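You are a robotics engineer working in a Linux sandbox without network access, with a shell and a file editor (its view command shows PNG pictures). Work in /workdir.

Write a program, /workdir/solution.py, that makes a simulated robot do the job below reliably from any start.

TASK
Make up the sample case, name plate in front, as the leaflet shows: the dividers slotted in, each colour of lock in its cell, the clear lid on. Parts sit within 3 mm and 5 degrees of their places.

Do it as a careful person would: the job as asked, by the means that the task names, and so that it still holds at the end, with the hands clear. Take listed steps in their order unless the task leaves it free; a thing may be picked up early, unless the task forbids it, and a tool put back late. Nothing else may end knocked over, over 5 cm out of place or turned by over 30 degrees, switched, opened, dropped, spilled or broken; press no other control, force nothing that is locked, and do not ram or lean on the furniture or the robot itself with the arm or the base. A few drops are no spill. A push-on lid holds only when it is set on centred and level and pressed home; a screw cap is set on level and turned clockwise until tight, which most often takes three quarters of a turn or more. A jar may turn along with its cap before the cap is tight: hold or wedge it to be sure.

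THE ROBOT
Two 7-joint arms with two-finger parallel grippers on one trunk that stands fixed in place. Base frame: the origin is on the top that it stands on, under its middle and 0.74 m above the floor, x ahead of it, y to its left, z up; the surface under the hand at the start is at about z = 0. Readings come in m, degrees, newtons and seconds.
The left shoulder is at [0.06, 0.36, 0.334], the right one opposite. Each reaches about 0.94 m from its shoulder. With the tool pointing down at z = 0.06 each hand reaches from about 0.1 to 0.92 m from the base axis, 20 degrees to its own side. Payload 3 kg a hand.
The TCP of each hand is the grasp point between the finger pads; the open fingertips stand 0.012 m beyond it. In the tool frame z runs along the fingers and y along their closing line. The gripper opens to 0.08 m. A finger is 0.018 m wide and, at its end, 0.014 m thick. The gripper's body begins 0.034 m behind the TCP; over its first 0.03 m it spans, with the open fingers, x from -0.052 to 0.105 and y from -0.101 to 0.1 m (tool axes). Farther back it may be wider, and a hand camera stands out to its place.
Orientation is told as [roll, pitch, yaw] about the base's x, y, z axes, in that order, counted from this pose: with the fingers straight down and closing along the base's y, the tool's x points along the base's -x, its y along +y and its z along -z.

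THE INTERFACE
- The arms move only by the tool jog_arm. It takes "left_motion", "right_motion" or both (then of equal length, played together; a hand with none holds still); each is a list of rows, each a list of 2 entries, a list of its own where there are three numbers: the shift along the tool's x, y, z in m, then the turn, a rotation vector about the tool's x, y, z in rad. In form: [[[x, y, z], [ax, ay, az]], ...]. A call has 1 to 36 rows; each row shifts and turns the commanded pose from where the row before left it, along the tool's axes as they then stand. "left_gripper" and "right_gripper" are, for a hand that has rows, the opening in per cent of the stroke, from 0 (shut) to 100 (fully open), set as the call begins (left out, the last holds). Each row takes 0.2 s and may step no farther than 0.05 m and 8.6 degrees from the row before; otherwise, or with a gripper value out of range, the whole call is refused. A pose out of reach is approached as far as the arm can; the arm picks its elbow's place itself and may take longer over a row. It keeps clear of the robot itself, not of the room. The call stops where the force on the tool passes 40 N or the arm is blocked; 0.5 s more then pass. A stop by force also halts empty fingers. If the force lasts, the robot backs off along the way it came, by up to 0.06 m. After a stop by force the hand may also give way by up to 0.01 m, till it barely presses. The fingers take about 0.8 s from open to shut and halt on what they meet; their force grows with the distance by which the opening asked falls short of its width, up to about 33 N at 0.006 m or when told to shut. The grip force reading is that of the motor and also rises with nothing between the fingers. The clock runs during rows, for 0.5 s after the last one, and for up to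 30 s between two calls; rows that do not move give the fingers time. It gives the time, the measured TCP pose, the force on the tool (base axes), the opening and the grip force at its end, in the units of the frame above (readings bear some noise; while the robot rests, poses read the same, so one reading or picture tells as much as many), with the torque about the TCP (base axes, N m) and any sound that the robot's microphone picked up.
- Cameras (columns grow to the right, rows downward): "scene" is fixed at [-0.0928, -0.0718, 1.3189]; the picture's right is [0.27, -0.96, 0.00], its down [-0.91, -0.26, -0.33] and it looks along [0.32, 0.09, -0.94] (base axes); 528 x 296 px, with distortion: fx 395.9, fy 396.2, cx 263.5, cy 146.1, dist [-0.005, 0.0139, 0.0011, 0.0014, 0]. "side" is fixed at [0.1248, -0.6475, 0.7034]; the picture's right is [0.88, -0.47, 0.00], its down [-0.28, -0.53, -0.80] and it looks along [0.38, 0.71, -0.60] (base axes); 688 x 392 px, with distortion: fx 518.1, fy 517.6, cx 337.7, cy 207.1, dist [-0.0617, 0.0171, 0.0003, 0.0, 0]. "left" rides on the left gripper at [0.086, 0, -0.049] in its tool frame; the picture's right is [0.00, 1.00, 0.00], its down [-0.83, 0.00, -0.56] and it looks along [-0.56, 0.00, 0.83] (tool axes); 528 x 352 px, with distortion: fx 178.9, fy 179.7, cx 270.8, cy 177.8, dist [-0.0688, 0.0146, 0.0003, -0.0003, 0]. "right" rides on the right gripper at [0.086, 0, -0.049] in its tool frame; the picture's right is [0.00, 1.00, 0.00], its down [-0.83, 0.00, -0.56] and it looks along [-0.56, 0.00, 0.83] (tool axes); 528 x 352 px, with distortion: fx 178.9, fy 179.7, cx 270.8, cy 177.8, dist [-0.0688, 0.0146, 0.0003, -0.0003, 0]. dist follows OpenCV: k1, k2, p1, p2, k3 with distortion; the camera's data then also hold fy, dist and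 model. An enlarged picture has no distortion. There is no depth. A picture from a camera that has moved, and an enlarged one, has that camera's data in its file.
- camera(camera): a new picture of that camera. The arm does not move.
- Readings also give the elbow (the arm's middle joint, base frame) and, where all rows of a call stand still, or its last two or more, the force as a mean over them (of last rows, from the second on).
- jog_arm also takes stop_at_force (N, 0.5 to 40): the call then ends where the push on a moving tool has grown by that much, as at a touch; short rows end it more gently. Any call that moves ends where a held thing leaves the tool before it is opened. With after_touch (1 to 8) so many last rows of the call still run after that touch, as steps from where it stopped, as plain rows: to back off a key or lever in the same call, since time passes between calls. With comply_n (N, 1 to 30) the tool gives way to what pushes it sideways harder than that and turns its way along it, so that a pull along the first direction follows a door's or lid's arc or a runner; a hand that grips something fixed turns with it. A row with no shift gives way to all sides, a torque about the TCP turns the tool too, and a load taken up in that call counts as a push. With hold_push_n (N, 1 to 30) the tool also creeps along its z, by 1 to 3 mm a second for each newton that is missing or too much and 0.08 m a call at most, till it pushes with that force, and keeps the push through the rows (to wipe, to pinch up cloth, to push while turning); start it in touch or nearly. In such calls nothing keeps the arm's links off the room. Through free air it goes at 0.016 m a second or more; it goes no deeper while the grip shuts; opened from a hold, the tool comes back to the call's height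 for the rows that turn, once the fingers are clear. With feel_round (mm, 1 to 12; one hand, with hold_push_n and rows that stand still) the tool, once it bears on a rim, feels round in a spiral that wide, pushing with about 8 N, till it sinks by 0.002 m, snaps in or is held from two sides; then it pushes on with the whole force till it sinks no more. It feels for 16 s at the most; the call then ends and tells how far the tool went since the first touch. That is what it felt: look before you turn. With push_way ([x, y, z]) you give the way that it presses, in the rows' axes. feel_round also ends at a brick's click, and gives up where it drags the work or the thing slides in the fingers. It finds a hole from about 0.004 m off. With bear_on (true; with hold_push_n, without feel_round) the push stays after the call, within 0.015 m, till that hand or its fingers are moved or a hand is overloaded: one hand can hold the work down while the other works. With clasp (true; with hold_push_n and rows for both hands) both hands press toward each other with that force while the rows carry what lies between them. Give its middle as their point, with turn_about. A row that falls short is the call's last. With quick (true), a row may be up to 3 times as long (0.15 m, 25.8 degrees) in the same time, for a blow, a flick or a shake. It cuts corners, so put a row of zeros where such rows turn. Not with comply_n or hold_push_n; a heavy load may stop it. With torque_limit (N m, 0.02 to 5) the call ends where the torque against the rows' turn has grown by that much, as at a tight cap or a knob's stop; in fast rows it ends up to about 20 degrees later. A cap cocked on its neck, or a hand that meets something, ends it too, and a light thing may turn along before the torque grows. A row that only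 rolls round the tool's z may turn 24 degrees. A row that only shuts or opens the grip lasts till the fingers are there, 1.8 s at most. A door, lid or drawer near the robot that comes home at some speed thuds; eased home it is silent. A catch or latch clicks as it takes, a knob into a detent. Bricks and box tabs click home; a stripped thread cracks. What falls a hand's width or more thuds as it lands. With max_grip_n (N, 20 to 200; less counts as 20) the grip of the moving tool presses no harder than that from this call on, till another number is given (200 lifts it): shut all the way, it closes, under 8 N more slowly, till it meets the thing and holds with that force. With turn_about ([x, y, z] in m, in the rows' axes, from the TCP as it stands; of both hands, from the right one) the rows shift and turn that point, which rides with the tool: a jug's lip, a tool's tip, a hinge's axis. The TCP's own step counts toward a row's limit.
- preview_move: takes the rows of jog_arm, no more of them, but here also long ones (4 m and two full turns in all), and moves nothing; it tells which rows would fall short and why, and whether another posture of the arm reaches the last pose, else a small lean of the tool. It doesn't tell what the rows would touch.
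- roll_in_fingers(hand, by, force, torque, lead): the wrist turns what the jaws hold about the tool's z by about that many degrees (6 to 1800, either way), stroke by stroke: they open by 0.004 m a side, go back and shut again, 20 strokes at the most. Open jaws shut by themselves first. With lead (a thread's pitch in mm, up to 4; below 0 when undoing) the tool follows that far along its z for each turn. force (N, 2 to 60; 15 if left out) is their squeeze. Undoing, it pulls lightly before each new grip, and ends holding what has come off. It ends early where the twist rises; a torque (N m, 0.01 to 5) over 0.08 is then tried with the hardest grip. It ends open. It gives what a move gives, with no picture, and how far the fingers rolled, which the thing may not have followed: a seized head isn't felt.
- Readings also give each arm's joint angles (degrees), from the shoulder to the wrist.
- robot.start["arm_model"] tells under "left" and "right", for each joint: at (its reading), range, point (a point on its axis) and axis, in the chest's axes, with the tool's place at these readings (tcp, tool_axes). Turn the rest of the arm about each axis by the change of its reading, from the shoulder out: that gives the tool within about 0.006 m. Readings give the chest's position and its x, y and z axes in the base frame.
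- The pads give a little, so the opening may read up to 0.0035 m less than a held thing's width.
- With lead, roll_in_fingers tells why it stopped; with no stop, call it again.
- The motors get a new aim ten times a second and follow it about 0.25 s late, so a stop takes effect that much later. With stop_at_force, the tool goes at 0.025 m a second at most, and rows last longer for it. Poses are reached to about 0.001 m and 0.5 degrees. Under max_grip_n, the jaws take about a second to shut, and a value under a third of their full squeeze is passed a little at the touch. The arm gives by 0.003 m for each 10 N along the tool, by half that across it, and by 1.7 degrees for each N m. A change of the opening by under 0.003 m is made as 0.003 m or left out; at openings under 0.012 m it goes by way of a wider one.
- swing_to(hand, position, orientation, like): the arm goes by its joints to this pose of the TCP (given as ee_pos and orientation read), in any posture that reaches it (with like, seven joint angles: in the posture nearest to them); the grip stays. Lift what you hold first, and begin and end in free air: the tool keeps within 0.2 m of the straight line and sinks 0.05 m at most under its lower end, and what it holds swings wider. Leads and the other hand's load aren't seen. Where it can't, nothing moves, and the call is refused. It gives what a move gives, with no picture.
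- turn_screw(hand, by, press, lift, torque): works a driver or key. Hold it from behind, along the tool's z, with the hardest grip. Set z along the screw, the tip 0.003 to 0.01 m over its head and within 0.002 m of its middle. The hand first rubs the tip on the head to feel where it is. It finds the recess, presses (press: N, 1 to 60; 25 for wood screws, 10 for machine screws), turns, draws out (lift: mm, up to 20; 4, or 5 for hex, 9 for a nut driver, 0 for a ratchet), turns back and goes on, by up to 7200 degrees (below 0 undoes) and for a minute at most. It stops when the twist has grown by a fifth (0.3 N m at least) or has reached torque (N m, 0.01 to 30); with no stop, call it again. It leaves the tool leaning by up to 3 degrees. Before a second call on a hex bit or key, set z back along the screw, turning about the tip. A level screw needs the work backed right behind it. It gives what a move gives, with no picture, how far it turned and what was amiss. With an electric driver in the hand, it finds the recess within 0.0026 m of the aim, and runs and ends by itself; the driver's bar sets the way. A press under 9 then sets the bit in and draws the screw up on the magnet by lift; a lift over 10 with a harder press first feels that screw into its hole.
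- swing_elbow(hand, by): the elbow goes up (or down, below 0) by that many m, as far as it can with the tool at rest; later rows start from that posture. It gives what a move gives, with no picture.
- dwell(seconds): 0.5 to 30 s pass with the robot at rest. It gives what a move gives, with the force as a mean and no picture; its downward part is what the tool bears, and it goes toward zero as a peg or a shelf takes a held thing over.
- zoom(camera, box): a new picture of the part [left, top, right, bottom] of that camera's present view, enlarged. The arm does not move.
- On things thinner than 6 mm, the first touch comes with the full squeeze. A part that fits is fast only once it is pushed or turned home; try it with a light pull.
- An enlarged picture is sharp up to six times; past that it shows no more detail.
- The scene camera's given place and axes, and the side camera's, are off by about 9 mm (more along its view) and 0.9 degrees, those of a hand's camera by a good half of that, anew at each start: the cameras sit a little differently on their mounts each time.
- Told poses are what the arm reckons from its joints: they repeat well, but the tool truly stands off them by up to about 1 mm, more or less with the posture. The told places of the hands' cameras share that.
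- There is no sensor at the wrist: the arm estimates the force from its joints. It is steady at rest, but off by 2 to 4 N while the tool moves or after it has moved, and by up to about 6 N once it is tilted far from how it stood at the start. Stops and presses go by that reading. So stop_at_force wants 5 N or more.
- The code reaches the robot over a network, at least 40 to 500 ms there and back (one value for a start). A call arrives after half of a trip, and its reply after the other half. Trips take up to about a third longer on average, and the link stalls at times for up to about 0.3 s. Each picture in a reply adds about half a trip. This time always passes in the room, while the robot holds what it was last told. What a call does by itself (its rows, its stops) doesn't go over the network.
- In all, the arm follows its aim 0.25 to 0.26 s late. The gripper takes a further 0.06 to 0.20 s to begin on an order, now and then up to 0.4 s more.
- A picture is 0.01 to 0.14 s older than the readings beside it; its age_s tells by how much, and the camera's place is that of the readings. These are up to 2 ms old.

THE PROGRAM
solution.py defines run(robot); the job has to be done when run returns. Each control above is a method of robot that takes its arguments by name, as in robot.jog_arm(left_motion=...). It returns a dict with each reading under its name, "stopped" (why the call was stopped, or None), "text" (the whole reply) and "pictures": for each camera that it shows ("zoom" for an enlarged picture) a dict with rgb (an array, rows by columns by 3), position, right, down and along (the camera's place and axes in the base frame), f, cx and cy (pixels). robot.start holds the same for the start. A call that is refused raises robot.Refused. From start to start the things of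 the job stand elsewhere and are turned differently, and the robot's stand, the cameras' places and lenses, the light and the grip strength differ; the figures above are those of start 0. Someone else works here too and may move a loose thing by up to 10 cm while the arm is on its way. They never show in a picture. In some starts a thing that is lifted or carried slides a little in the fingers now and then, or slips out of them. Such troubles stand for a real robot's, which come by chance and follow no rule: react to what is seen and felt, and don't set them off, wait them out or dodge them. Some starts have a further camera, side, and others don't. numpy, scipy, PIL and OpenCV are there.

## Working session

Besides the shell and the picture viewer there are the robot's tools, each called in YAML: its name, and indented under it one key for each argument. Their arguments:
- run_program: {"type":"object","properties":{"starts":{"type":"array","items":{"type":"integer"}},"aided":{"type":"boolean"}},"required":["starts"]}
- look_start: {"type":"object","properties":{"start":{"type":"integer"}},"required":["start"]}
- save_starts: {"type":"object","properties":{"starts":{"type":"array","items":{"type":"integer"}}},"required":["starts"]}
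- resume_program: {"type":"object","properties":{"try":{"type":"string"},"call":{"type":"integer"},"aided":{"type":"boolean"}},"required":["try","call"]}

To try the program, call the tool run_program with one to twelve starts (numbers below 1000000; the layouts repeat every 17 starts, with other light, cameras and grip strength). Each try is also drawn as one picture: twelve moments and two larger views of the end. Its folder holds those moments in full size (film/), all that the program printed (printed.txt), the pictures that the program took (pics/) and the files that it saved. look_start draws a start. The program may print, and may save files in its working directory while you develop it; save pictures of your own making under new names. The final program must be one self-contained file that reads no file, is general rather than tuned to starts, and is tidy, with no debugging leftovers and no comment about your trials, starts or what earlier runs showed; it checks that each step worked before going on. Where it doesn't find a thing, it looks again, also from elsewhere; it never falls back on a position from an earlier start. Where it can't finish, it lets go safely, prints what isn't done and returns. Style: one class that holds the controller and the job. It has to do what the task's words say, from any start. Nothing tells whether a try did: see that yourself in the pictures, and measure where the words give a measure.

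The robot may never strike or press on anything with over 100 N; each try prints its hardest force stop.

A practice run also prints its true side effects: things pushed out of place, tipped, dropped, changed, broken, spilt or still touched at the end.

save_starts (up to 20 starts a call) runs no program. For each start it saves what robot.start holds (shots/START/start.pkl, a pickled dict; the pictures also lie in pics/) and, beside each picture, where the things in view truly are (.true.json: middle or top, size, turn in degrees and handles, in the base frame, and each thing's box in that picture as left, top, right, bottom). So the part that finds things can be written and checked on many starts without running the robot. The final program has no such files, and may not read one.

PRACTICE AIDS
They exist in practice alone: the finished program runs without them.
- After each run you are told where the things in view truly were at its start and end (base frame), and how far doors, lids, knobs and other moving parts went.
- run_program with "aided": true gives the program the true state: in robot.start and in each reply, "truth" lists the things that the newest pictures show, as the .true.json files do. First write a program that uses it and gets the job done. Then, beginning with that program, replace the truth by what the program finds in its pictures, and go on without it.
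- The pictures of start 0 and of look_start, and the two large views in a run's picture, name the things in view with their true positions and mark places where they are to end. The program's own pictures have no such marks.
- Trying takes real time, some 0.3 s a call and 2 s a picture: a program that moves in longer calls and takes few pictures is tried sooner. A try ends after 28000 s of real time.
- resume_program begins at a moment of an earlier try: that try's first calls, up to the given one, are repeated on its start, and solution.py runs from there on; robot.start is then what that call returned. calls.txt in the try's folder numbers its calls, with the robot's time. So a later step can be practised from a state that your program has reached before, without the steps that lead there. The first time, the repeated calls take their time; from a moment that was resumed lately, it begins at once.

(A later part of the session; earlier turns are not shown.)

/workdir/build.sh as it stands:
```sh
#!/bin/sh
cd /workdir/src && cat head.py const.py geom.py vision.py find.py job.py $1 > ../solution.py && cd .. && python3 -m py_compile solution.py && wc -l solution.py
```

run_program:
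  starts: [90,91,92,93,94,95,96,97,98,99,100,101]

```text
start 90: the program ran to its end; ended at 748 s after 310 calls; force stops 0; side effects: none; picture: runs/035_start90/film.png
truly, at the start (base frame, m): sample case middle [0.265, -0.131, 0.019], turned -77.0 degrees; long divider middle [0.493, 0.192, 0.017], turned -82.0 degrees; short divider middle [0.398, 0.179, 0.017], turned -82.0 degrees; short divider middle [0.43, 0.183, 0.017], turned -82.0 degrees; short divider middle [0.462, 0.187, 0.017], turned -82.0 degrees; red sample lock middle [0.472, 0.07, 0.009], turned -90.0 degrees; orange sample lock middle [0.424, -0.116, 0.009], turned -94.0 degrees; yellow sample lock middle [0.503, -0.191, 0.009], turned -87.0 degrees; green sample lock middle [0.408, 0.056, 0.009], turned -87.0 degrees; blue sample lock middle [0.423, -0.199, 0.009], turned -59.0 degrees; purple sample lock middle [0.502, -0.084, 0.009], turned -91.0 degrees; white sample lock middle [0.431, -0.019, 0.009], turned -77.0 degrees; black sample lock middle [0.503, -0.005, 0.009], turned -96.0 degrees; clear case lid middle [0.258, 0.135, 0.012], turned -118.0 degrees; large spring middle [0.43, -0.333, 0.021], turned -90.0 degrees; large spring middle [0.43, -0.379, 0.021], turned -90.0 degrees
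truly, at the end (base frame, m): sample case middle [0.265, -0.131, 0.019], turned -77.0 degrees; long divider middle [0.265, -0.131, 0.018], turned -77.0 degrees; short divider middle [0.305, 0.028, 0.014], turned -30.0 degrees; short divider middle [0.256, -0.087, 0.018], turned 13.0 degrees; short divider middle [0.266, -0.131, 0.018], turned 13.0 degrees; red sample lock middle [0.472, 0.07, 0.009], turned -90.0 degrees; orange sample lock middle [0.424, -0.116, 0.009], turned -94.0 degrees; yellow sample lock middle [0.503, -0.191, 0.009], turned -87.0 degrees; green sample lock middle [0.408, 0.056, 0.009], turned -87.0 degrees; blue sample lock middle [0.423, -0.199, 0.009], turned -59.0 degrees; purple sample lock middle [0.502, -0.084, 0.009], turned -91.0 degrees; white sample lock middle [0.431, -0.019, 0.009], turned -77.0 degrees; black sample lock middle [0.503, -0.005, 0.009], turned -96.0 degrees; clear case lid middle [0.258, 0.135, 0.012], turned -118.0 degrees; large spring middle [0.43, -0.517, 0.021], turned -90.0 degrees; large spring middle [0.43, -0.471, 0.021], turned -90.0 degrees
slot in divider 2: it slipped out of the fingers
slot in divider 2: the divider is not in its slots
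slot in divider 4: the divider is nowhere to be seen
slot in divider 4: the divider is nowhere to be seen
slot in divider 4: the divider is nowhere to be seen
slot in divider 4: the rack stands too near the leaflet
slot in divider 4: the divider is nowhere to be seen
slot in divider 4: the rack stands too near the leaflet
slot in divider 4: the rack stands too near the leaflet
slot in divider 4: the rack stands too near the leaflet
slot in divider 4: the rack stands too near the leaflet
slot in divider 4: the divider is nowhere to be seen
Not done: slot in divider 4, lay in the red lock, lay in the orange lock, lay in the yellow lock, lay in the green lock, lay in the blue lock, lay in the purple lock, lay in the white lock, lay in the black lock, put the lid on.

start 91: the program ran to its end; ended at 852 s after 377 calls; force stops 0; side effects: none; picture: runs/035_start91/film.png
truly, at the start (base frame, m): sample case middle [0.267, -0.062, 0.019], turned -114.0 degrees; long divider middle [0.476, 0.21, 0.017], turned -104.0 degrees; short divider middle [0.383, 0.232, 0.017], turned -104.0 degrees; short divider middle [0.414, 0.225, 0.017], turned -104.0 degrees; short divider middle [0.445, 0.217, 0.017], turned -104.0 degrees; red sample lock middle [0.496, -0.012, 0.009], turned -90.0 degrees; orange sample lock middle [0.428, -0.075, 0.009], turned -92.0 degrees; yellow sample lock middle [0.497, -0.199, 0.009], turned -121.0 degrees; green sample lock middle [0.386, 0.093, 0.009], turned -95.0 degrees; blue sample lock middle [0.415, -0.136, 0.009], turned -64.0 degrees; purple sample lock middle [0.503, -0.071, 0.009], turned -103.0 degrees; white sample lock middle [0.416, -0.009, 0.009], turned -85.0 degrees; black sample lock middle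 [0.485, 0.042, 0.009], turned -94.0 degrees; clear case lid middle [0.224, 0.2, 0.012], turned -123.0 degrees; lock leaflet middle [0.639, -0.42, 0.133], turned -90.0 degrees; sample leaflet middle [0.642, 0.061, 0.133], turned -90.0 degrees
truly, at the end (base frame, m): sample case middle [0.267, -0.062, 0.019], turned -114.0 degrees; long divider middle [0.268, -0.063, 0.018], turned -114.0 degrees; short divider middle [0.286, -0.022, 0.018], turned 156.0 degrees; short divider middle [0.267, -0.062, 0.018], turned 156.0 degrees; short divider middle [0.25, -0.103, 0.018], turned 156.0 degrees; red sample lock middle [0.324, -0.014, 0.015], turned -114.0 degrees; orange sample lock middle [0.304, -0.054, 0.015], turned -114.0 degrees; yellow sample lock middle [0.286, -0.095, 0.015], turned -114.0 degrees; green sample lock middle [0.268, -0.136, 0.015], turned -114.0 degrees; blue sample lock middle [0.267, 0.012, 0.015], turned -115.0 degrees; purple sample lock middle [0.248, -0.029, 0.015], turned -114.0 degrees; white sample lock middle [0.23, -0.07, 0.015], turned -114.0 degrees; black sample lock middle [0.211, -0.111, 0.015], turned -114.0 degrees; clear case lid middle [0.267, -0.062, 0.042], turned -114.0 degrees; large spring middle [0.43, -0.467, 0.021], turned -90.0 degrees; large plunger middle [0.49, -0.511, 0.023], turned -90.0 degrees
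The case is made up.

start 92: the program ran to its end; ended at 937 s after 478 calls; force stops 0; side effects: none; picture: runs/035_start92/film.png
truly, at the start (base frame, m): sample case middle [0.284, -0.032, 0.019], turned -81.0 degrees; long divider middle [0.485, 0.288, 0.017], turned -91.0 degrees; short divider middle [0.389, 0.29, 0.017], turned -91.0 degrees; short divider middle [0.421, 0.289, 0.017], turned -91.0 degrees; short divider middle [0.453, 0.289, 0.017], turned -91.0 degrees; red sample lock middle [0.505, 0.037, 0.009], turned -89.0 degrees; orange sample lock middle [0.424, -0.038, 0.009], turned -121.0 degrees; yellow sample lock middle [0.503, -0.121, 0.009], turned -95.0 degrees; green sample lock middle [0.43, 0.154, 0.009], turned 14.0 degrees; blue sample lock middle [0.414, -0.135, 0.009], turned 88.0 degrees; purple sample lock middle [0.501, -0.019, 0.009], turned -80.0 degrees; white sample lock middle [0.413, 0.035, 0.009], turned -94.0 degrees; black sample lock middle [0.497, 0.12, 0.009], turned -93.0 degrees; clear case lid middle [0.253, 0.209, 0.012], turned -53.0 degrees; large spring middle [0.43, -0.233, 0.021], turned -90.0 degrees; large spring middle [0.43, -0.279, 0.021], turned -90.0 degrees
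truly, at the end (base frame, m): sample case middle [0.284, -0.032, 0.019], turned -81.0 degrees; long divider middle [0.285, -0.032, 0.018], turned -82.0 degrees; short divider middle [0.278, 0.013, 0.018], turned -171.0 degrees; short divider middle [0.284, -0.032, 0.018], turned -172.0 degrees; short divider middle [0.291, -0.076, 0.018], turned -172.0 degrees; red sample lock middle [0.305, 0.039, 0.015], turned -82.0 degrees; orange sample lock middle [0.311, -0.005, 0.015], turned -82.0 degrees; yellow sample lock middle [0.318, -0.05, 0.015], turned -82.0 degrees; green sample lock middle [0.326, -0.094, 0.015], turned -81.0 degrees; blue sample lock middle [0.245, 0.03, 0.015], turned -82.0 degrees; purple sample lock middle [0.251, -0.014, 0.015], turned -80.0 degrees; white sample lock middle [0.257, -0.058, 0.015], turned -81.0 degrees; black sample lock middle [0.263, -0.102, 0.015], turned -81.0 degrees; clear case lid middle [0.285, -0.032, 0.042], turned -81.0 degrees; large plunger middle [0.49, -0.461, 0.023], turned -90.0 degrees; orange cloth middle [0.269, 0.595, 0.018], its own corners [[0.174, 0.629, 0.001], [0.233, 0.503, 0.002], [0.39, 0.522, 0.001], [0.318, 0.684, 0.001]], 35% lying open
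The case is made up.

start 93: the program ran to its end; ended at 1195 s after 511 calls; force stops 0; side effects: none; picture: runs/035_start93/film.png
truly, at the start (base frame, m): sample case middle [0.28, 0.01, 0.019], turned -111.0 degrees; long divider middle [0.498, 0.272, 0.017], turned -82.0 degrees; short divider middle [0.403, 0.258, 0.017], turned -82.0 degrees; short divider middle [0.435, 0.262, 0.017], turned -82.0 degrees; short divider middle [0.467, 0.267, 0.017], turned -82.0 degrees; red sample lock middle [0.503, 0.083, 0.009], turned -84.0 degrees; orange sample lock middle [0.423, 0.028, 0.009], turned -80.0 degrees; yellow sample lock middle [0.487, -0.1, 0.009], turned -71.0 degrees; green sample lock middle [0.424, 0.155, 0.009], turned -99.0 degrees; blue sample lock middle [0.456, -0.044, 0.009], turned -93.0 degrees; purple sample lock middle [0.495, 0.026, 0.009], turned -96.0 degrees; white sample lock middle [0.429, 0.083, 0.009], turned -82.0 degrees; black sample lock middle [0.503, 0.145, 0.009], turned -96.0 degrees; clear case lid middle [0.301, 0.314, 0.012], turned -91.0 degrees; lock leaflet middle [0.639, -0.32, 0.133], turned -90.0 degrees; sample leaflet middle [0.639, 0.16, 0.133], turned -90.0 degrees
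truly, at the end (base frame, m): sample case middle [0.28, 0.011, 0.019], turned -111.0 degrees; long divider middle [0.28, 0.011, 0.018], turned -111.0 degrees; short divider middle [0.296, 0.053, 0.018], turned 159.0 degrees; short divider middle [0.28, 0.011, 0.018], turned 159.0 degrees; short divider middle [0.264, -0.031, 0.018], turned 159.0 degrees; red sample lock middle [0.331, 0.063, 0.015], turned -110.0 degrees; orange sample lock middle [0.316, 0.021, 0.015], turned -111.0 degrees; yellow sample lock middle [0.3, -0.021, 0.015], turned -110.0 degrees; green sample lock middle [0.285, -0.063, 0.015], turned -110.0 degrees; blue sample lock middle [0.275, 0.084, 0.015], turned -111.0 degrees; purple sample lock middle [0.259, 0.043, 0.015], turned -111.0 degrees; white sample lock middle [0.242, 0.001, 0.015], turned -111.0 degrees; black sample lock middle [0.227, -0.041, 0.015], turned -111.0 degrees; clear case lid middle [0.28, 0.01, 0.042], turned -111.0 degrees; return spring middle [0.46, -0.625, 0.023], turned -90.0 degrees; return spring middle [0.46, -0.69, 0.023], turned -90.0 degrees
The case is made up.

start 94: the program ran to its end; ended at 984 s after 514 calls; force stops 0; side effects: none; picture: runs/035_start94/film.png
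truly, at the start (base frame, m): sample case middle [0.226, 0.009, 0.019], turned -85.0 degrees; long divider middle [0.459, 0.283, 0.017], turned -95.0 degrees; short divider middle [0.364, 0.292, 0.017], turned -95.0 degrees; short divider middle [0.396, 0.289, 0.017], turned -95.0 degrees; short divider middle [0.428, 0.286, 0.017], turned -95.0 degrees; red sample lock middle [0.444, 0.038, 0.009], turned -82.0 degrees; orange sample lock middle [0.308, -0.132, 0.009], turned -77.0 degrees; yellow sample lock middle [0.385, -0.032, 0.009], turned -74.0 degrees; green sample lock middle [0.38, 0.116, 0.009], turned -82.0 degrees; blue sample lock middle [0.418, -0.111, 0.009], turned -71.0 degrees; purple sample lock middle [0.453, -0.029, 0.009], turned -93.0 degrees; white sample lock middle [0.352, 0.046, 0.009], turned -97.0 degrees; black sample lock middle [0.39, 0.188, 0.009], turned -99.0 degrees; clear case lid middle [0.22, 0.251, 0.012], turned -108.0 degrees; divider holder middle [0.412, 0.288, 0.007], turned -95.0 degrees; sample leaflet middle [0.595, 0.103, 0.133], turned -89.0 degrees
truly, at the end (base frame, m): sample case middle [0.226, 0.01, 0.019], turned -85.0 degrees; long divider middle [0.227, 0.01, 0.018], turned -85.0 degrees; short divider middle [0.223, 0.055, 0.018], turned -175.0 degrees; short divider middle [0.226, 0.011, 0.018], turned -175.0 degrees; short divider middle [0.23, -0.034, 0.018], turned -175.0 degrees; red sample lock middle [0.252, 0.08, 0.015], turned -86.0 degrees; orange sample lock middle [0.256, 0.035, 0.015], turned -85.0 degrees; yellow sample lock middle [0.259, -0.009, 0.015], turned -85.0 degrees; green sample lock middle [0.262, -0.053, 0.015], turned -85.0 degrees; blue sample lock middle [0.19,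 0.075, 0.015], turned -85.0 degrees; purple sample lock middle [0.194, 0.03, 0.015], turned -86.0 degrees; white sample lock middle [0.198, -0.014, 0.015], turned -86.0 degrees; black sample lock middle [0.201, -0.059, 0.015], turned -86.0 degrees; clear case lid middle [0.226, 0.01, 0.042], turned -85.0 degrees; large plunger middle [0.44, -0.461, 0.023], turned -90.0 degrees; return spring middle [0.41, -0.675, 0.023], turned -90.0 degrees
The case is made up.

start 95: the program ran to its end; ended at 1089 s after 572 calls; force stops 0; side effects: none; picture: runs/035_start95/film.png
truly, at the start (base frame, m): sample case middle [0.236, -0.065, 0.019], turned -103.0 degrees; long divider middle [0.375, 0.194, 0.017], turned -107.0 degrees; short divider middle [0.283, 0.223, 0.017], turned -107.0 degrees; short divider middle [0.314, 0.213, 0.017], turned -107.0 degrees; short divider middle [0.345, 0.204, 0.017], turned -107.0 degrees; red sample lock middle [0.442, -0.021, 0.009], turned -81.0 degrees; orange sample lock middle [0.386, -0.07, 0.009], turned -92.0 degrees; yellow sample lock middle [0.488, -0.177, 0.009], turned -85.0 degrees; green sample lock middle [0.301, 0.102, 0.009], turned -103.0 degrees; blue sample lock middle [0.381, -0.191, 0.009], turned -101.0 degrees; purple sample lock middle [0.451, -0.119, 0.009], turned -96.0 degrees; white sample lock middle [0.371, 0.012, 0.009], turned -82.0 degrees; black sample lock middle [0.446, 0.089, 0.009], turned -85.0 degrees; clear case lid middle [0.122, 0.178, 0.012], turned -114.0 degrees; sample leaflet middle [0.591, 0.069, 0.133], turned -89.0 degrees; large spring middle [0.38, -0.283, 0.021], turned -90.0 degrees
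truly, at the end (base frame, m): sample case middle [0.229, -0.066, 0.019], turned -105.0 degrees; long divider middle [0.229, -0.066, 0.018], turned -105.0 degrees; short divider middle [0.241, -0.023, 0.018], turned 164.0 degrees; short divider middle [0.229, -0.066, 0.018], turned 165.0 degrees; short divider middle [0.217, -0.109, 0.018], turned -15.0 degrees; red sample lock middle [0.277, -0.01, 0.015], turned -106.0 degrees; orange sample lock middle [0.265, -0.052, 0.015], turned -105.0 degrees; yellow sample lock middle [0.253, -0.095, 0.015], turned -105.0 degrees; green sample lock middle [0.241, -0.138, 0.015], turned -105.0 degrees; blue sample lock middle [0.218, 0.008, 0.015], turned -105.0 degrees; purple sample lock middle [0.205, -0.036, 0.015], turned -105.0 degrees; white sample lock middle [0.193, -0.079, 0.015], turned -105.0 degrees; black sample lock middle [0.182, -0.123, 0.015], turned -105.0 degrees; clear case lid middle [0.229, -0.065, 0.042], turned -106.0 degrees; large plunger middle [0.44, -0.511, 0.023], turned -90.0 degrees; large spring middle [0.38, -0.467, 0.021], turned -90.0 degrees
put the lid on: the right hand does not get there
put the lid on: the lid's knob was out of reach
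The case is made up.

start 96: the program ran to its end; ended at 1092 s after 508 calls; force stops 0; side effects: none; picture: runs/035_start96/film.png
truly, at the start (base frame, m): sample case middle [0.283, -0.036, 0.019], turned -89.0 degrees; long divider middle [0.457, 0.275, 0.017], turned -113.0 degrees; short divider middle [0.369, 0.312, 0.017], turned -113.0 degrees; short divider middle [0.398, 0.3, 0.017], turned -113.0 degrees; short divider middle [0.428, 0.287, 0.017], turned -113.0 degrees; red sample lock middle [0.501, 0.03, 0.009], turned -89.0 degrees; orange sample lock middle [0.401, -0.019, 0.009], turned -94.0 degrees; yellow sample lock middle [0.503, -0.091, 0.009], turned -87.0 degrees; green sample lock middle [0.432, 0.124, 0.009], turned -69.0 degrees; blue sample lock middle [0.413, -0.119, 0.009], turned 144.0 degrees; purple sample lock middle [0.498, -0.149, 0.009], turned -92.0 degrees; white sample lock middle [0.432, 0.059, 0.009], turned -107.0 degrees; black sample lock middle [0.503, 0.095, 0.009], turned -96.0 degrees; clear case lid middle [0.225, 0.221, 0.012], turned -95.0 degrees; divider holder middle [0.413, 0.293, 0.007], turned -113.0 degrees; sample leaflet middle [0.639, 0.11, 0.133], turned -90.0 degrees
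truly, at the end (base frame, m): sample case middle [0.28, -0.044, 0.019], turned -88.0 degrees; long divider middle [0.28, -0.044, 0.018], turned -88.0 degrees; short divider middle [0.279, 0.001, 0.018], turned -178.0 degrees; short divider middle [0.28, -0.044, 0.018], turned -178.0 degrees; short divider middle [0.281, -0.089, 0.018], turned -178.0 degrees; red sample lock middle [0.309, 0.023, 0.015], turned -88.0 degrees; orange sample lock middle [0.31, -0.022, 0.015], turned -88.0 degrees; yellow sample lock middle [0.312, -0.065, 0.015], turned -88.0 degrees; green sample lock middle [0.312, -0.111, 0.015], turned -87.0 degrees; blue sample lock middle [0.247, 0.022, 0.015], turned -89.0 degrees; purple sample lock middle [0.249, -0.023, 0.015], turned -87.0 degrees; white sample lock middle [0.25, -0.068, 0.015], turned -88.0 degrees; black sample lock middle [0.251, -0.113, 0.015], turned -88.0 degrees; clear case lid middle [0.281, -0.045, 0.042], turned -88.0 degrees; large plunger middle [0.49, -0.461, 0.023], turned -90.0 degrees; large spring middle [0.43, -0.417, 0.021], turned -90.0 degrees
slot in divider 3: the divider does not go into its slots
slot in divider 3: the divider is not in its slots
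The case is made up.

start 97: the program ran to its end; ended at 827 s after 429 calls; force stops 0; side effects: none; picture: runs/035_start97/film.png
truly, at the start (base frame, m): sample case middle [0.268, -0.05, 0.019], turned -79.0 degrees; long divider middle [0.492, 0.188, 0.017], turned -89.0 degrees; short divider middle [0.396, 0.186, 0.017], turned -89.0 degrees; short divider middle [0.428, 0.186, 0.017], turned -89.0 degrees; short divider middle [0.46, 0.187, 0.017], turned -89.0 degrees; red sample lock middle [0.504, -0.02, 0.009], turned -86.0 degrees; orange sample lock middle [0.367, -0.204, 0.009], turned -99.0 degrees; yellow sample lock middle [0.428, -0.073, 0.009], turned -74.0 degrees; green sample lock middle [0.397, 0.087, 0.009], turned -102.0 degrees; blue sample lock middle [0.446, -0.148, 0.009], turned -107.0 degrees; purple sample lock middle [0.502, -0.073, 0.009], turned -92.0 degrees; white sample lock middle [0.429, 0.012, 0.009], turned -93.0 degrees; black sample lock middle [0.502, 0.066, 0.009], turned -90.0 degrees; clear case lid middle [0.284, 0.227, 0.012], turned -81.0 degrees; sample leaflet middle [0.642, 0.071, 0.133], turned -90.0 degrees; large spring middle [0.43, -0.329, 0.021], turned -90.0 degrees
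truly, at the end (base frame, m): sample case middle [0.269, -0.05, 0.019], turned -79.0 degrees; long divider middle [0.269, -0.05, 0.018], turned -79.0 degrees; short divider middle [0.261, -0.006, 0.018], turned -169.0 degrees; short divider middle [0.269, -0.05, 0.018], turned -169.0 degrees; short divider middle [0.277, -0.094, 0.018], turned -169.0 degrees; red sample lock middle [0.286, 0.021, 0.015], turned -79.0 degrees; orange sample lock middle [0.296, -0.022, 0.015], turned -80.0 degrees; yellow sample lock middle [0.304, -0.065, 0.015], turned -79.0 degrees; green sample lock middle [0.313, -0.11, 0.015], turned -80.0 degrees; blue sample lock middle [0.226, 0.01, 0.015], turned -79.0 degrees; purple sample lock middle [0.236, -0.033, 0.015], turned -79.0 degrees; white sample lock middle [0.243, -0.079, 0.015], turned -79.0 degrees; black sample lock middle [0.252, -0.121, 0.015], turned -79.0 degrees; clear case lid middle [0.27, -0.05, 0.042], turned -79.0 degrees; large spring middle [0.43, -0.467, 0.021], turned -90.0 degrees; large plunger middle [0.49, -0.511, 0.023], turned -90.0 degrees
The case is made up.

start 98: the program ran to its end; ended at 1291 s after 604 calls; force stops 0; side effects: none; picture: runs/035_start98/film.png
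truly, at the start (base frame, m): sample case middle [0.271, 0.014, 0.019], turned -105.0 degrees; long divider middle [0.492, 0.288, 0.017], turned -89.0 degrees; short divider middle [0.396, 0.287, 0.017], turned -89.0 degrees; short divider middle [0.428, 0.287, 0.017], turned -89.0 degrees; short divider middle [0.46, 0.288, 0.017], turned -89.0 degrees; red sample lock middle [0.503, 0.083, 0.009], turned -84.0 degrees; orange sample lock middle [0.427, 0.017, 0.009], turned -98.0 degrees; yellow sample lock middle [0.415, -0.1, 0.009], turned -121.0 degrees; green sample lock middle [0.435, 0.156, 0.009], turned 93.0 degrees; blue sample lock middle [0.461, -0.04, 0.009], turned -84.0 degrees; purple sample lock middle [0.496, 0.024, 0.009], turned -89.0 degrees; white sample lock middle [0.436, 0.107, 0.009], turned -87.0 degrees; black sample lock middle [0.502, 0.138, 0.009], turned -98.0 degrees; clear case lid middle [0.239, 0.315, 0.012], turned -52.0 degrees; lock leaflet middle [0.639, -0.32, 0.133], turned -90.0 degrees; divider holder middle [0.444, 0.287, 0.007], turned -89.0 degrees
truly, at the end (base frame, m): sample case middle [0.271, 0.015, 0.019], turned -105.0 degrees; long divider middle [0.272, 0.015, 0.018], turned -105.0 degrees; short divider middle [0.283, 0.058, 0.018], turned 165.0 degrees; short divider middle [0.271, 0.015, 0.018], turned 165.0 degrees; short divider middle [0.26, -0.029, 0.018], turned 165.0 degrees; red sample lock middle [0.318, 0.072, 0.015], turned -105.0 degrees; orange sample lock middle [0.307, 0.029, 0.015], turned -105.0 degrees; yellow sample lock middle [0.295, -0.014, 0.015], turned -105.0 degrees; green sample lock middle [0.284, -0.057, 0.015], turned -104.0 degrees; blue sample lock middle [0.258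, 0.089, 0.015], turned -106.0 degrees; purple sample lock middle [0.247, 0.045, 0.015], turned -105.0 degrees; white sample lock middle [0.235, 0.002, 0.015], turned -105.0 degrees; black sample lock middle [0.225, -0.042, 0.015], turned -104.0 degrees; clear case lid middle [0.271, 0.015, 0.042], turned -105.0 degrees; return spring middle [0.46, -0.625, 0.023], turned -90.0 degrees; return spring middle [0.46, -0.69, 0.023], turned -90.0 degrees
lay in the yellow lock: the lock is not where it was
The case is made up.

start 99: the program ran to its end; ended at 1098 s after 510 calls; force stops 2, the hardest at 40 N; side effects: none; picture: runs/035_start99/film.png
truly, at the start (base frame, m): sample case middle [0.251, 0.062, 0.019], turned -95.0 degrees; long divider middle [0.492, 0.323, 0.017], turned -103.0 degrees; short divider middle [0.398, 0.345, 0.017], turned -103.0 degrees; short divider middle [0.429, 0.337, 0.017], turned -103.0 degrees; short divider middle [0.46, 0.33, 0.017], turned -103.0 degrees; red sample lock middle [0.502, 0.078, 0.009], turned -90.0 degrees; orange sample lock middle [0.316, -0.086, 0.009], turned -87.0 degrees; yellow sample lock middle [0.416, 0.019, 0.009], turned -75.0 degrees; green sample lock middle [0.425, 0.141, 0.009], turned -104.0 degrees; blue sample lock middle [0.418, -0.114, 0.009], turned -71.0 degrees; purple sample lock middle [0.498, -0.044, 0.009], turned -92.0 degrees; white sample lock middle [0.421, 0.077, 0.009], turned -85.0 degrees; black sample lock middle [0.414, 0.22, 0.009], turned -118.0 degrees; clear case lid middle [0.274, 0.334, 0.012], turned 103.0 degrees; lock leaflet middle [0.639, -0.32, 0.133], turned -90.0 degrees; large plunger middle [0.49, -0.273, 0.023], turned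 -90.0 degrees
truly, at the end (base frame, m): sample case middle [0.251, 0.062, 0.019], turned -95.0 degrees; long divider middle [0.252, 0.062, 0.018], turned -95.0 degrees; short divider middle [0.256, 0.107, 0.018], turned 175.0 degrees; short divider middle [0.252, 0.062, 0.018], turned 175.0 degrees; short divider middle [0.248, 0.018, 0.018], turned 175.0 degrees; red sample lock middle [0.289, 0.126, 0.015], turned -96.0 degrees; orange sample lock middle [0.284, 0.081, 0.015], turned -95.0 degrees; yellow sample lock middle [0.28, 0.037, 0.015], turned -94.0 degrees; green sample lock middle [0.275, -0.007, 0.015], turned -95.0 degrees; blue sample lock middle [0.227, 0.132, 0.015], turned -96.0 degrees; purple sample lock middle [0.222, 0.088, 0.015], turned -96.0 degrees; white sample lock middle [0.22, 0.043, 0.015], turned -95.0 degrees; black sample lock middle [0.214, -0.002, 0.015], turned -95.0 degrees; clear case lid middle [0.252, 0.062, 0.042], turned 85.0 degrees; return spring middle [0.46, -0.625, 0.023], turned -90.0 degrees; return spring middle [0.46, -0.69, 0.023], turned -90.0 degrees
The case is made up.

start 100: the program ran to its end; ended at 903 s after 428 calls; force stops 0; side effects: none; picture: runs/035_start100/film.png
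truly, at the start (base frame, m): sample case middle [0.295, 0.008, 0.019], turned -88.0 degrees; long divider middle [0.497, 0.321, 0.017], turned -87.0 degrees; short divider middle [0.401, 0.316, 0.017], turned -87.0 degrees; short divider middle [0.433, 0.318, 0.017], turned -87.0 degrees; short divider middle [0.465, 0.32, 0.017], turned -87.0 degrees; red sample lock middle [0.5, 0.081, 0.009], turned -86.0 degrees; orange sample lock middle [0.425, 0.018, 0.009], turned -84.0 degrees; yellow sample lock middle [0.503, -0.041, 0.009], turned -87.0 degrees; green sample lock middle [0.403, 0.191, 0.009], turned -85.0 degrees; blue sample lock middle [0.424, -0.061, 0.009], turned 32.0 degrees; purple sample lock middle [0.495, 0.009, 0.009], turned -103.0 degrees; white sample lock middle [0.428, 0.1, 0.009], turned -73.0 degrees; black sample lock middle [0.498, 0.186, 0.009], turned -97.0 degrees; clear case lid middle [0.268, 0.303, 0.012], turned -112.0 degrees; divider holder middle [0.449, 0.319, 0.007], turned -87.0 degrees; sample leaflet middle [0.639, 0.16, 0.133], turned -90.0 degrees
truly, at the end (base frame, m): sample case middle [0.295, 0.009, 0.019], turned -88.0 degrees; long divider middle [0.295, 0.009, 0.018], turned -89.0 degrees; short divider middle [0.294, 0.054, 0.018], turned -178.0 degrees; short divider middle [0.295, 0.009, 0.018], turned -178.0 degrees; short divider middle [0.296, -0.036, 0.018], turned -179.0 degrees; red sample lock middle [0.325, 0.078, 0.015], turned -87.0 degrees; orange sample lock middle [0.325, 0.033, 0.015], turned -89.0 degrees; yellow sample lock middle [0.326, -0.013, 0.015], turned -88.0 degrees; green sample lock middle [0.328, -0.057, 0.015], turned -88.0 degrees; blue sample lock middle [0.262,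 0.075, 0.015], turned -89.0 degrees; purple sample lock middle [0.263, 0.03, 0.015], turned -89.0 degrees; white sample lock middle [0.265, -0.015, 0.015], turned -89.0 degrees; black sample lock middle [0.265, -0.058, 0.015], turned -89.0 degrees; clear case lid middle [0.294, 0.008, 0.042], turned -88.0 degrees; return spring middle [0.46, -0.625, 0.023], turned -90.0 degrees; return spring middle [0.46, -0.69, 0.023], turned -90.0 degrees
The case is made up.

start 101: the program ran to its end; ended at 1004 s after 450 calls; force stops 0; side effects: none; picture: runs/035_start101/film.png
truly, at the start (base frame, m): sample case middle [0.277, -0.08, 0.019], turned -84.0 degrees; long divider middle [0.465, 0.238, 0.017], turned -97.0 degrees; short divider middle [0.37, 0.25, 0.017], turned -97.0 degrees; short divider middle [0.402, 0.246, 0.017], turned -97.0 degrees; short divider middle [0.433, 0.242, 0.017], turned -97.0 degrees; red sample lock middle [0.503, -0.017, 0.009], turned -84.0 degrees; orange sample lock middle [0.433, -0.077, 0.009], turned -92.0 degrees; yellow sample lock middle [0.486, -0.215, 0.009], turned -119.0 degrees; green sample lock middle [0.382, 0.093, 0.009], turned -76.0 degrees; blue sample lock middle [0.397, -0.165, 0.009], turned -175.0 degrees; purple sample lock middle [0.47, -0.148, 0.009], turned -118.0 degrees; white sample lock middle [0.424, 0.009, 0.009], turned -101.0 degrees; black sample lock middle [0.47, 0.093, 0.009], turned -78.0 degrees; clear case lid middle [0.243, 0.193, 0.012], turned -74.0 degrees; sample leaflet middle [0.639, 0.06, 0.133], turned -90.0 degrees; lock leaflet middle [0.639, -0.42, 0.133], turned -90.0 degrees
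truly, at the end (base frame, m): sample case middle [0.276, -0.08, 0.019], turned -84.0 degrees; long divider middle [0.277, -0.08, 0.018], turned -84.0 degrees; short divider middle [0.272, -0.035, 0.018], turned -174.0 degrees; short divider middle [0.277, -0.08, 0.018], turned -174.0 degrees; short divider middle [0.282, -0.124, 0.018], turned -174.0 degrees; red sample lock middle [0.301, -0.009, 0.015], turned -83.0 degrees; orange sample lock middle [0.306, -0.054, 0.015], turned -84.0 degrees; yellow sample lock middle [0.31, -0.099, 0.015], turned -83.0 degrees; green sample lock middle [0.314, -0.144, 0.015], turned -84.0 degrees; blue sample lock middle [0.239, -0.017, 0.015], turned -84.0 degrees; purple sample lock middle [0.243, -0.06, 0.015], turned -83.0 degrees; white sample lock middle [0.248, -0.106, 0.015], turned -85.0 degrees; black sample lock middle [0.254, -0.15, 0.015], turned -84.0 degrees; clear case lid middle [0.278, -0.08, 0.042], turned -84.0 degrees; large spring middle [0.43, -0.467, 0.021], turned -90.0 degrees; large plunger middle [0.49, -0.511, 0.023], turned -90.0 degrees
lay in the orange lock: the lock is not where it was
The case is made up.
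```

View /workdir/runs/035_start90/film.png

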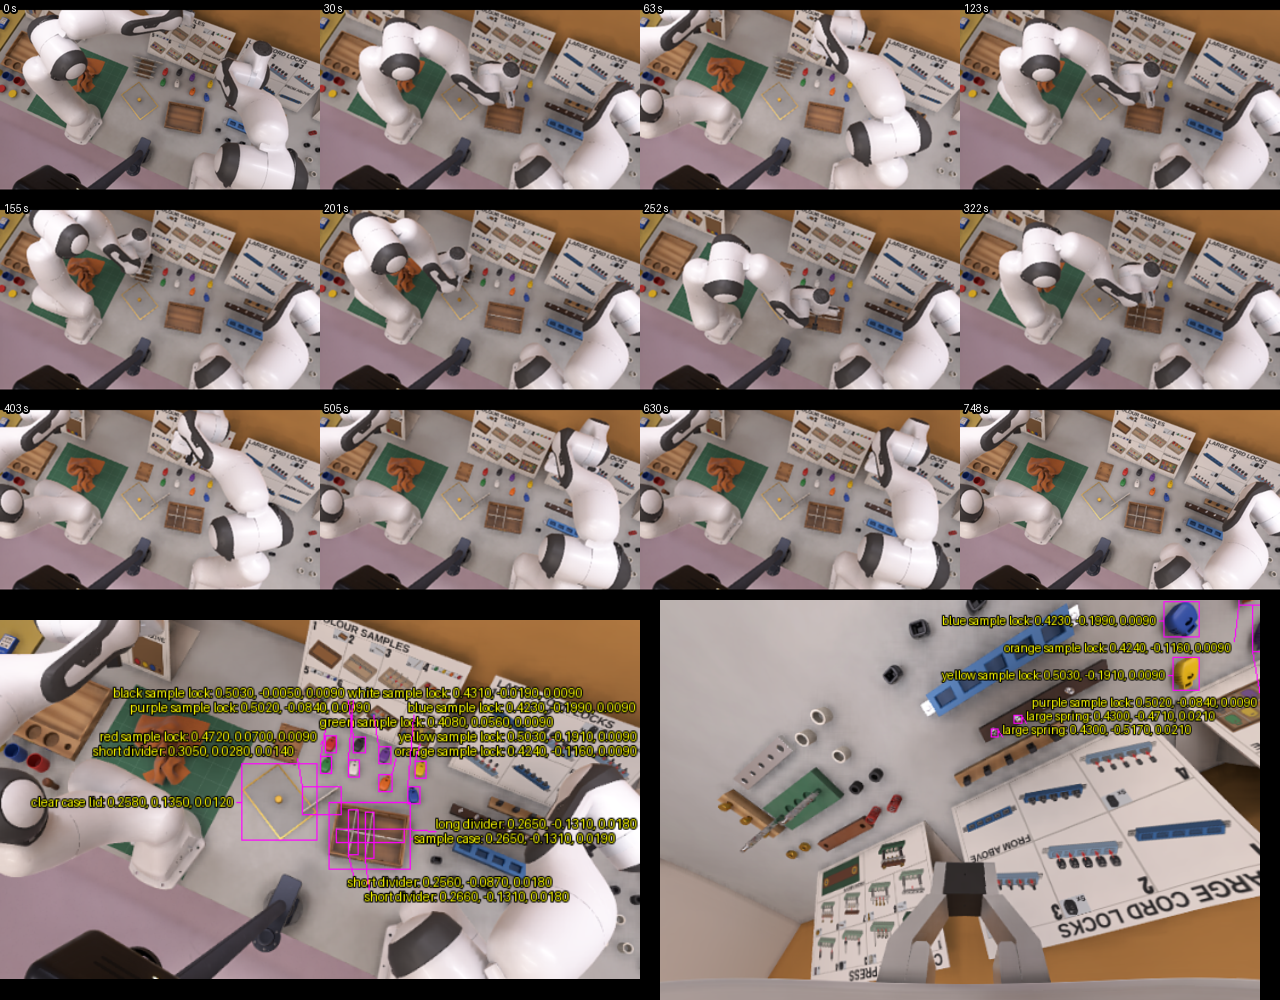

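```bash
cd /workdir; cp solution.py good_035.py; ls runs/035_start99; grep -n -i "limit" runs/035_start99/calls.txt | cut -c1-300; head -5 runs/035_start99/calls.txt | cut -c1-250; ls runs/035_start90/pics | head -70 | tr '\n' ' '
```

```text
calls.txt
film
film.png
pics
printed.txt
solution.py
1 2.4 s swing_to
2 4.5 s swing_to
3 9.5 s jog_arm
4 9.7 s zoom
5 16.1 s jog_arm
000_left.json 000_left.png 000_right.json 000_right.png 000_scene.json 000_scene.png 000_side.json 000_side.png 005_zoom.json 005_zoom.png 008_zoom.json 008_zoom.png 010_zoom.json 010_zoom.png 013_zoom.json 013_zoom.png 021_zoom.json 021_zoom.png 024_zoom.json 024_zoom.png 027_zoom.json 027_zoom.png 029_zoom.json 029_zoom.png 033_zoom.json 033_zoom.png 035_zoom.json 035_zoom.png 041_zoom.json 041_zoom.png 049_zoom.json 049_zoom.png 061_zoom.json 061_zoom.png 063_zoom.json 063_zoom.png 074_zoom.json 074_zoom.png 075_zoom.json 075_zoom.png 086_zoom.json 086_zoom.png 090_zoom.json 090_zoom.png 093_zoom.json 093_zoom.png 105_zoom.json 105_zoom.png 110_zoom.json 110_zoom.png 113_zoom.json 113_zoom.png 120_zoom.json 120_zoom.png 121_zoom.json 121_zoom.png 132_zoom.json 132_zoom.png 136_zoom.json 136_zoom.png 139_zoom.json 139_zoom.png 149_zoom.json 149_zoom.png 150_zoom.json 150_zoom.png 159_zoom.json 159_zoom.png 164_zoom.json 164_zoom.png 
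```

```bash
cd /workdir && grep -H "slipped" runs/*/printed.txt | cut -c1-150; ./build.sh dev.py
```

```text
runs/025_start52/printed.txt:lay in the black lock: it slipped out of the fingers
runs/025_start54/printed.txt:put the lid on: it slipped out of the fingers
runs/028_start44/printed.txt:lay in the black lock: it slipped out of the fingers
runs/028_start72/printed.txt:lay in the yellow lock: it slipped out of the fingers
runs/028_start77/printed.txt:put the lid on: it slipped out of the fingers
runs/028_start77/printed.txt:put the lid on: it slipped out of the fingers
runs/031_start80/printed.txt:slot in divider 4: it slipped out of the fingers
runs/035_start90/printed.txt:slot in divider 2: it slipped out of the fingers
1601 solution.py
```

run_program:
  starts: [90,96,99]
  aided: true

```text
start 90: the program ran to its end; ended at 819 s after 430 calls; force stops 0; side effects: none; picture: runs/036_start90/film.png
truly, at the start (base frame, m): sample case middle [0.265, -0.131, 0.019], turned -77.0 degrees; long divider middle [0.493, 0.192, 0.017], turned -82.0 degrees; short divider middle [0.398, 0.179, 0.017], turned -82.0 degrees; short divider middle [0.43, 0.183, 0.017], turned -82.0 degrees; short divider middle [0.462, 0.187, 0.017], turned -82.0 degrees; red sample lock middle [0.472, 0.07, 0.009], turned -90.0 degrees; orange sample lock middle [0.424, -0.116, 0.009], turned -94.0 degrees; yellow sample lock middle [0.503, -0.191, 0.009], turned -87.0 degrees; green sample lock middle [0.408, 0.056, 0.009], turned -87.0 degrees; blue sample lock middle [0.423, -0.199, 0.009], turned -59.0 degrees; purple sample lock middle [0.502, -0.084, 0.009], turned -91.0 degrees; white sample lock middle [0.431, -0.019, 0.009], turned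 -77.0 degrees; black sample lock middle [0.503, -0.005, 0.009], turned -96.0 degrees; clear case lid middle [0.258, 0.135, 0.012], turned -118.0 degrees; large spring middle [0.43, -0.333, 0.021], turned -90.0 degrees; large spring middle [0.43, -0.379, 0.021], turned -90.0 degrees
truly, at the end (base frame, m): sample case middle [0.265, -0.131, 0.019], turned -77.0 degrees; long divider middle [0.265, -0.131, 0.018], turned -77.0 degrees; short divider middle [0.255, -0.087, 0.018], turned 13.0 degrees; short divider middle [0.265, -0.131, 0.018], turned 13.0 degrees; short divider middle [0.275, -0.174, 0.018], turned 13.0 degrees; red sample lock middle [0.279, -0.058, 0.015], turned -77.0 degrees; orange sample lock middle [0.29, -0.102, 0.015], turned -77.0 degrees; yellow sample lock middle [0.3, -0.146, 0.015], turned -77.0 degrees; green sample lock middle [0.309, -0.189, 0.015], turned -77.0 degrees; blue sample lock middle [0.22, -0.073, 0.015], turned -77.0 degrees; purple sample lock middle [0.229, -0.116, 0.015], turned -77.0 degrees; white sample lock middle [0.24, -0.16, 0.015], turned -77.0 degrees; black sample lock middle [0.249, -0.203, 0.015], turned -78.0 degrees; clear case lid middle [0.265, -0.131, 0.042], turned -77.0 degrees; large spring middle [0.43, -0.517, 0.021], turned -90.0 degrees; large spring middle [0.43, -0.471, 0.021], turned -90.0 degrees
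The case is made up.
13 worst mm 1.6 deg 1 tilt 0

start 96: the program ran to its end; ended at 1153 s after 546 calls; force stops 0; side effects: none; picture: runs/036_start96/film.png
truly, at the start (base frame, m): sample case middle [0.283, -0.036, 0.019], turned -89.0 degrees; long divider middle [0.457, 0.275, 0.017], turned -113.0 degrees; short divider middle [0.369, 0.312, 0.017], turned -113.0 degrees; short divider middle [0.398, 0.3, 0.017], turned -113.0 degrees; short divider middle [0.428, 0.287, 0.017], turned -113.0 degrees; red sample lock middle [0.501, 0.03, 0.009], turned -89.0 degrees; orange sample lock middle [0.401, -0.019, 0.009], turned -94.0 degrees; yellow sample lock middle [0.503, -0.091, 0.009], turned -87.0 degrees; green sample lock middle [0.432, 0.124, 0.009], turned -69.0 degrees; blue sample lock middle [0.413, -0.119, 0.009], turned 144.0 degrees; purple sample lock middle [0.498, -0.149, 0.009], turned -92.0 degrees; white sample lock middle [0.432, 0.059, 0.009], turned -107.0 degrees; black sample lock middle [0.503, 0.095, 0.009], turned -96.0 degrees; clear case lid middle [0.225, 0.221, 0.012], turned -95.0 degrees; divider holder middle [0.413, 0.293, 0.007], turned -113.0 degrees; sample leaflet middle [0.639, 0.11, 0.133], turned -90.0 degrees
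truly, at the end (base frame, m): sample case middle [0.284, -0.043, 0.019], turned -89.0 degrees; long divider middle [0.285, -0.043, 0.018], turned -89.0 degrees; short divider middle [0.284, 0.002, 0.018], turned -179.0 degrees; short divider middle [0.285, -0.043, 0.018], turned -179.0 degrees; short divider middle [0.286, -0.088, 0.018], turned -179.0 degrees; red sample lock middle [0.314, 0.025, 0.015], turned -89.0 degrees; orange sample lock middle [0.315, -0.02, 0.015], turned -89.0 degrees; yellow sample lock middle [0.315, -0.065, 0.015], turned -89.0 degrees; green sample lock middle [0.317, -0.11, 0.015], turned -88.0 degrees; blue sample lock middle [0.252, 0.024, 0.015], turned -90.0 degrees; purple sample lock middle [0.253, -0.022, 0.015], turned -89.0 degrees; white sample lock middle [0.254, -0.067, 0.015], turned -89.0 degrees; black sample lock middle [0.255, -0.11, 0.015], turned -87.0 degrees; clear case lid middle [0.285, -0.044, 0.042], turned -89.0 degrees; large plunger middle [0.49, -0.461, 0.023], turned -90.0 degrees; large spring middle [0.43, -0.417, 0.021], turned -90.0 degrees
put the lid on: the lid does not sit in the middle
The case is made up.
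13 worst mm 1.2 deg 2 tilt 0

start 99: the program ran to its end; ended at 944 s after 435 calls; force stops 0; side effects: none; picture: runs/036_start99/film.png
truly, at the start (base frame, m): sample case middle [0.251, 0.062, 0.019], turned -95.0 degrees; long divider middle [0.492, 0.323, 0.017], turned -103.0 degrees; short divider middle [0.398, 0.345, 0.017], turned -103.0 degrees; short divider middle [0.429, 0.337, 0.017], turned -103.0 degrees; short divider middle [0.46, 0.33, 0.017], turned -103.0 degrees; red sample lock middle [0.502, 0.078, 0.009], turned -90.0 degrees; orange sample lock middle [0.316, -0.086, 0.009], turned -87.0 degrees; yellow sample lock middle [0.416, 0.019, 0.009], turned -75.0 degrees; green sample lock middle [0.425, 0.141, 0.009], turned -104.0 degrees; blue sample lock middle [0.418, -0.114, 0.009], turned -71.0 degrees; purple sample lock middle [0.498, -0.044, 0.009], turned -92.0 degrees; white sample lock middle [0.421, 0.077, 0.009], turned -85.0 degrees; black sample lock middle [0.414, 0.22, 0.009], turned -118.0 degrees; clear case lid middle [0.274, 0.334, 0.012], turned 103.0 degrees; lock leaflet middle [0.639, -0.32, 0.133], turned -90.0 degrees; large plunger middle [0.49, -0.273, 0.023], turned -90.0 degrees
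truly, at the end (base frame, m): sample case middle [0.251, 0.063, 0.019], turned -95.0 degrees; long divider middle [0.252, 0.063, 0.018], turned -95.0 degrees; short divider middle [0.256, 0.107, 0.018], turned 175.0 degrees; short divider middle [0.252, 0.063, 0.018], turned 175.0 degrees; short divider middle [0.248, 0.018, 0.018], turned 175.0 degrees; red sample lock middle [0.289, 0.127, 0.015], turned -95.0 degrees; orange sample lock middle [0.284, 0.082, 0.015], turned -95.0 degrees; yellow sample lock middle [0.28, 0.038, 0.015], turned -95.0 degrees; green sample lock middle [0.275, -0.007, 0.015], turned -95.0 degrees; blue sample lock middle [0.226, 0.132, 0.015], turned -94.0 degrees; purple sample lock middle [0.223, 0.087, 0.015], turned -96.0 degrees; white sample lock middle [0.218, 0.044, 0.015], turned -94.0 degrees; black sample lock middle [0.214, -0.001, 0.015], turned -95.0 degrees; clear case lid middle [0.253, 0.063, 0.042], turned 85.0 degrees; return spring middle [0.46, -0.625, 0.023], turned -90.0 degrees; return spring middle [0.46, -0.69, 0.023], turned -90.0 degrees
slot in divider 4: the fingers met something on the way down
The case is made up.
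13 worst mm 1.6 deg 1 tilt 0
```

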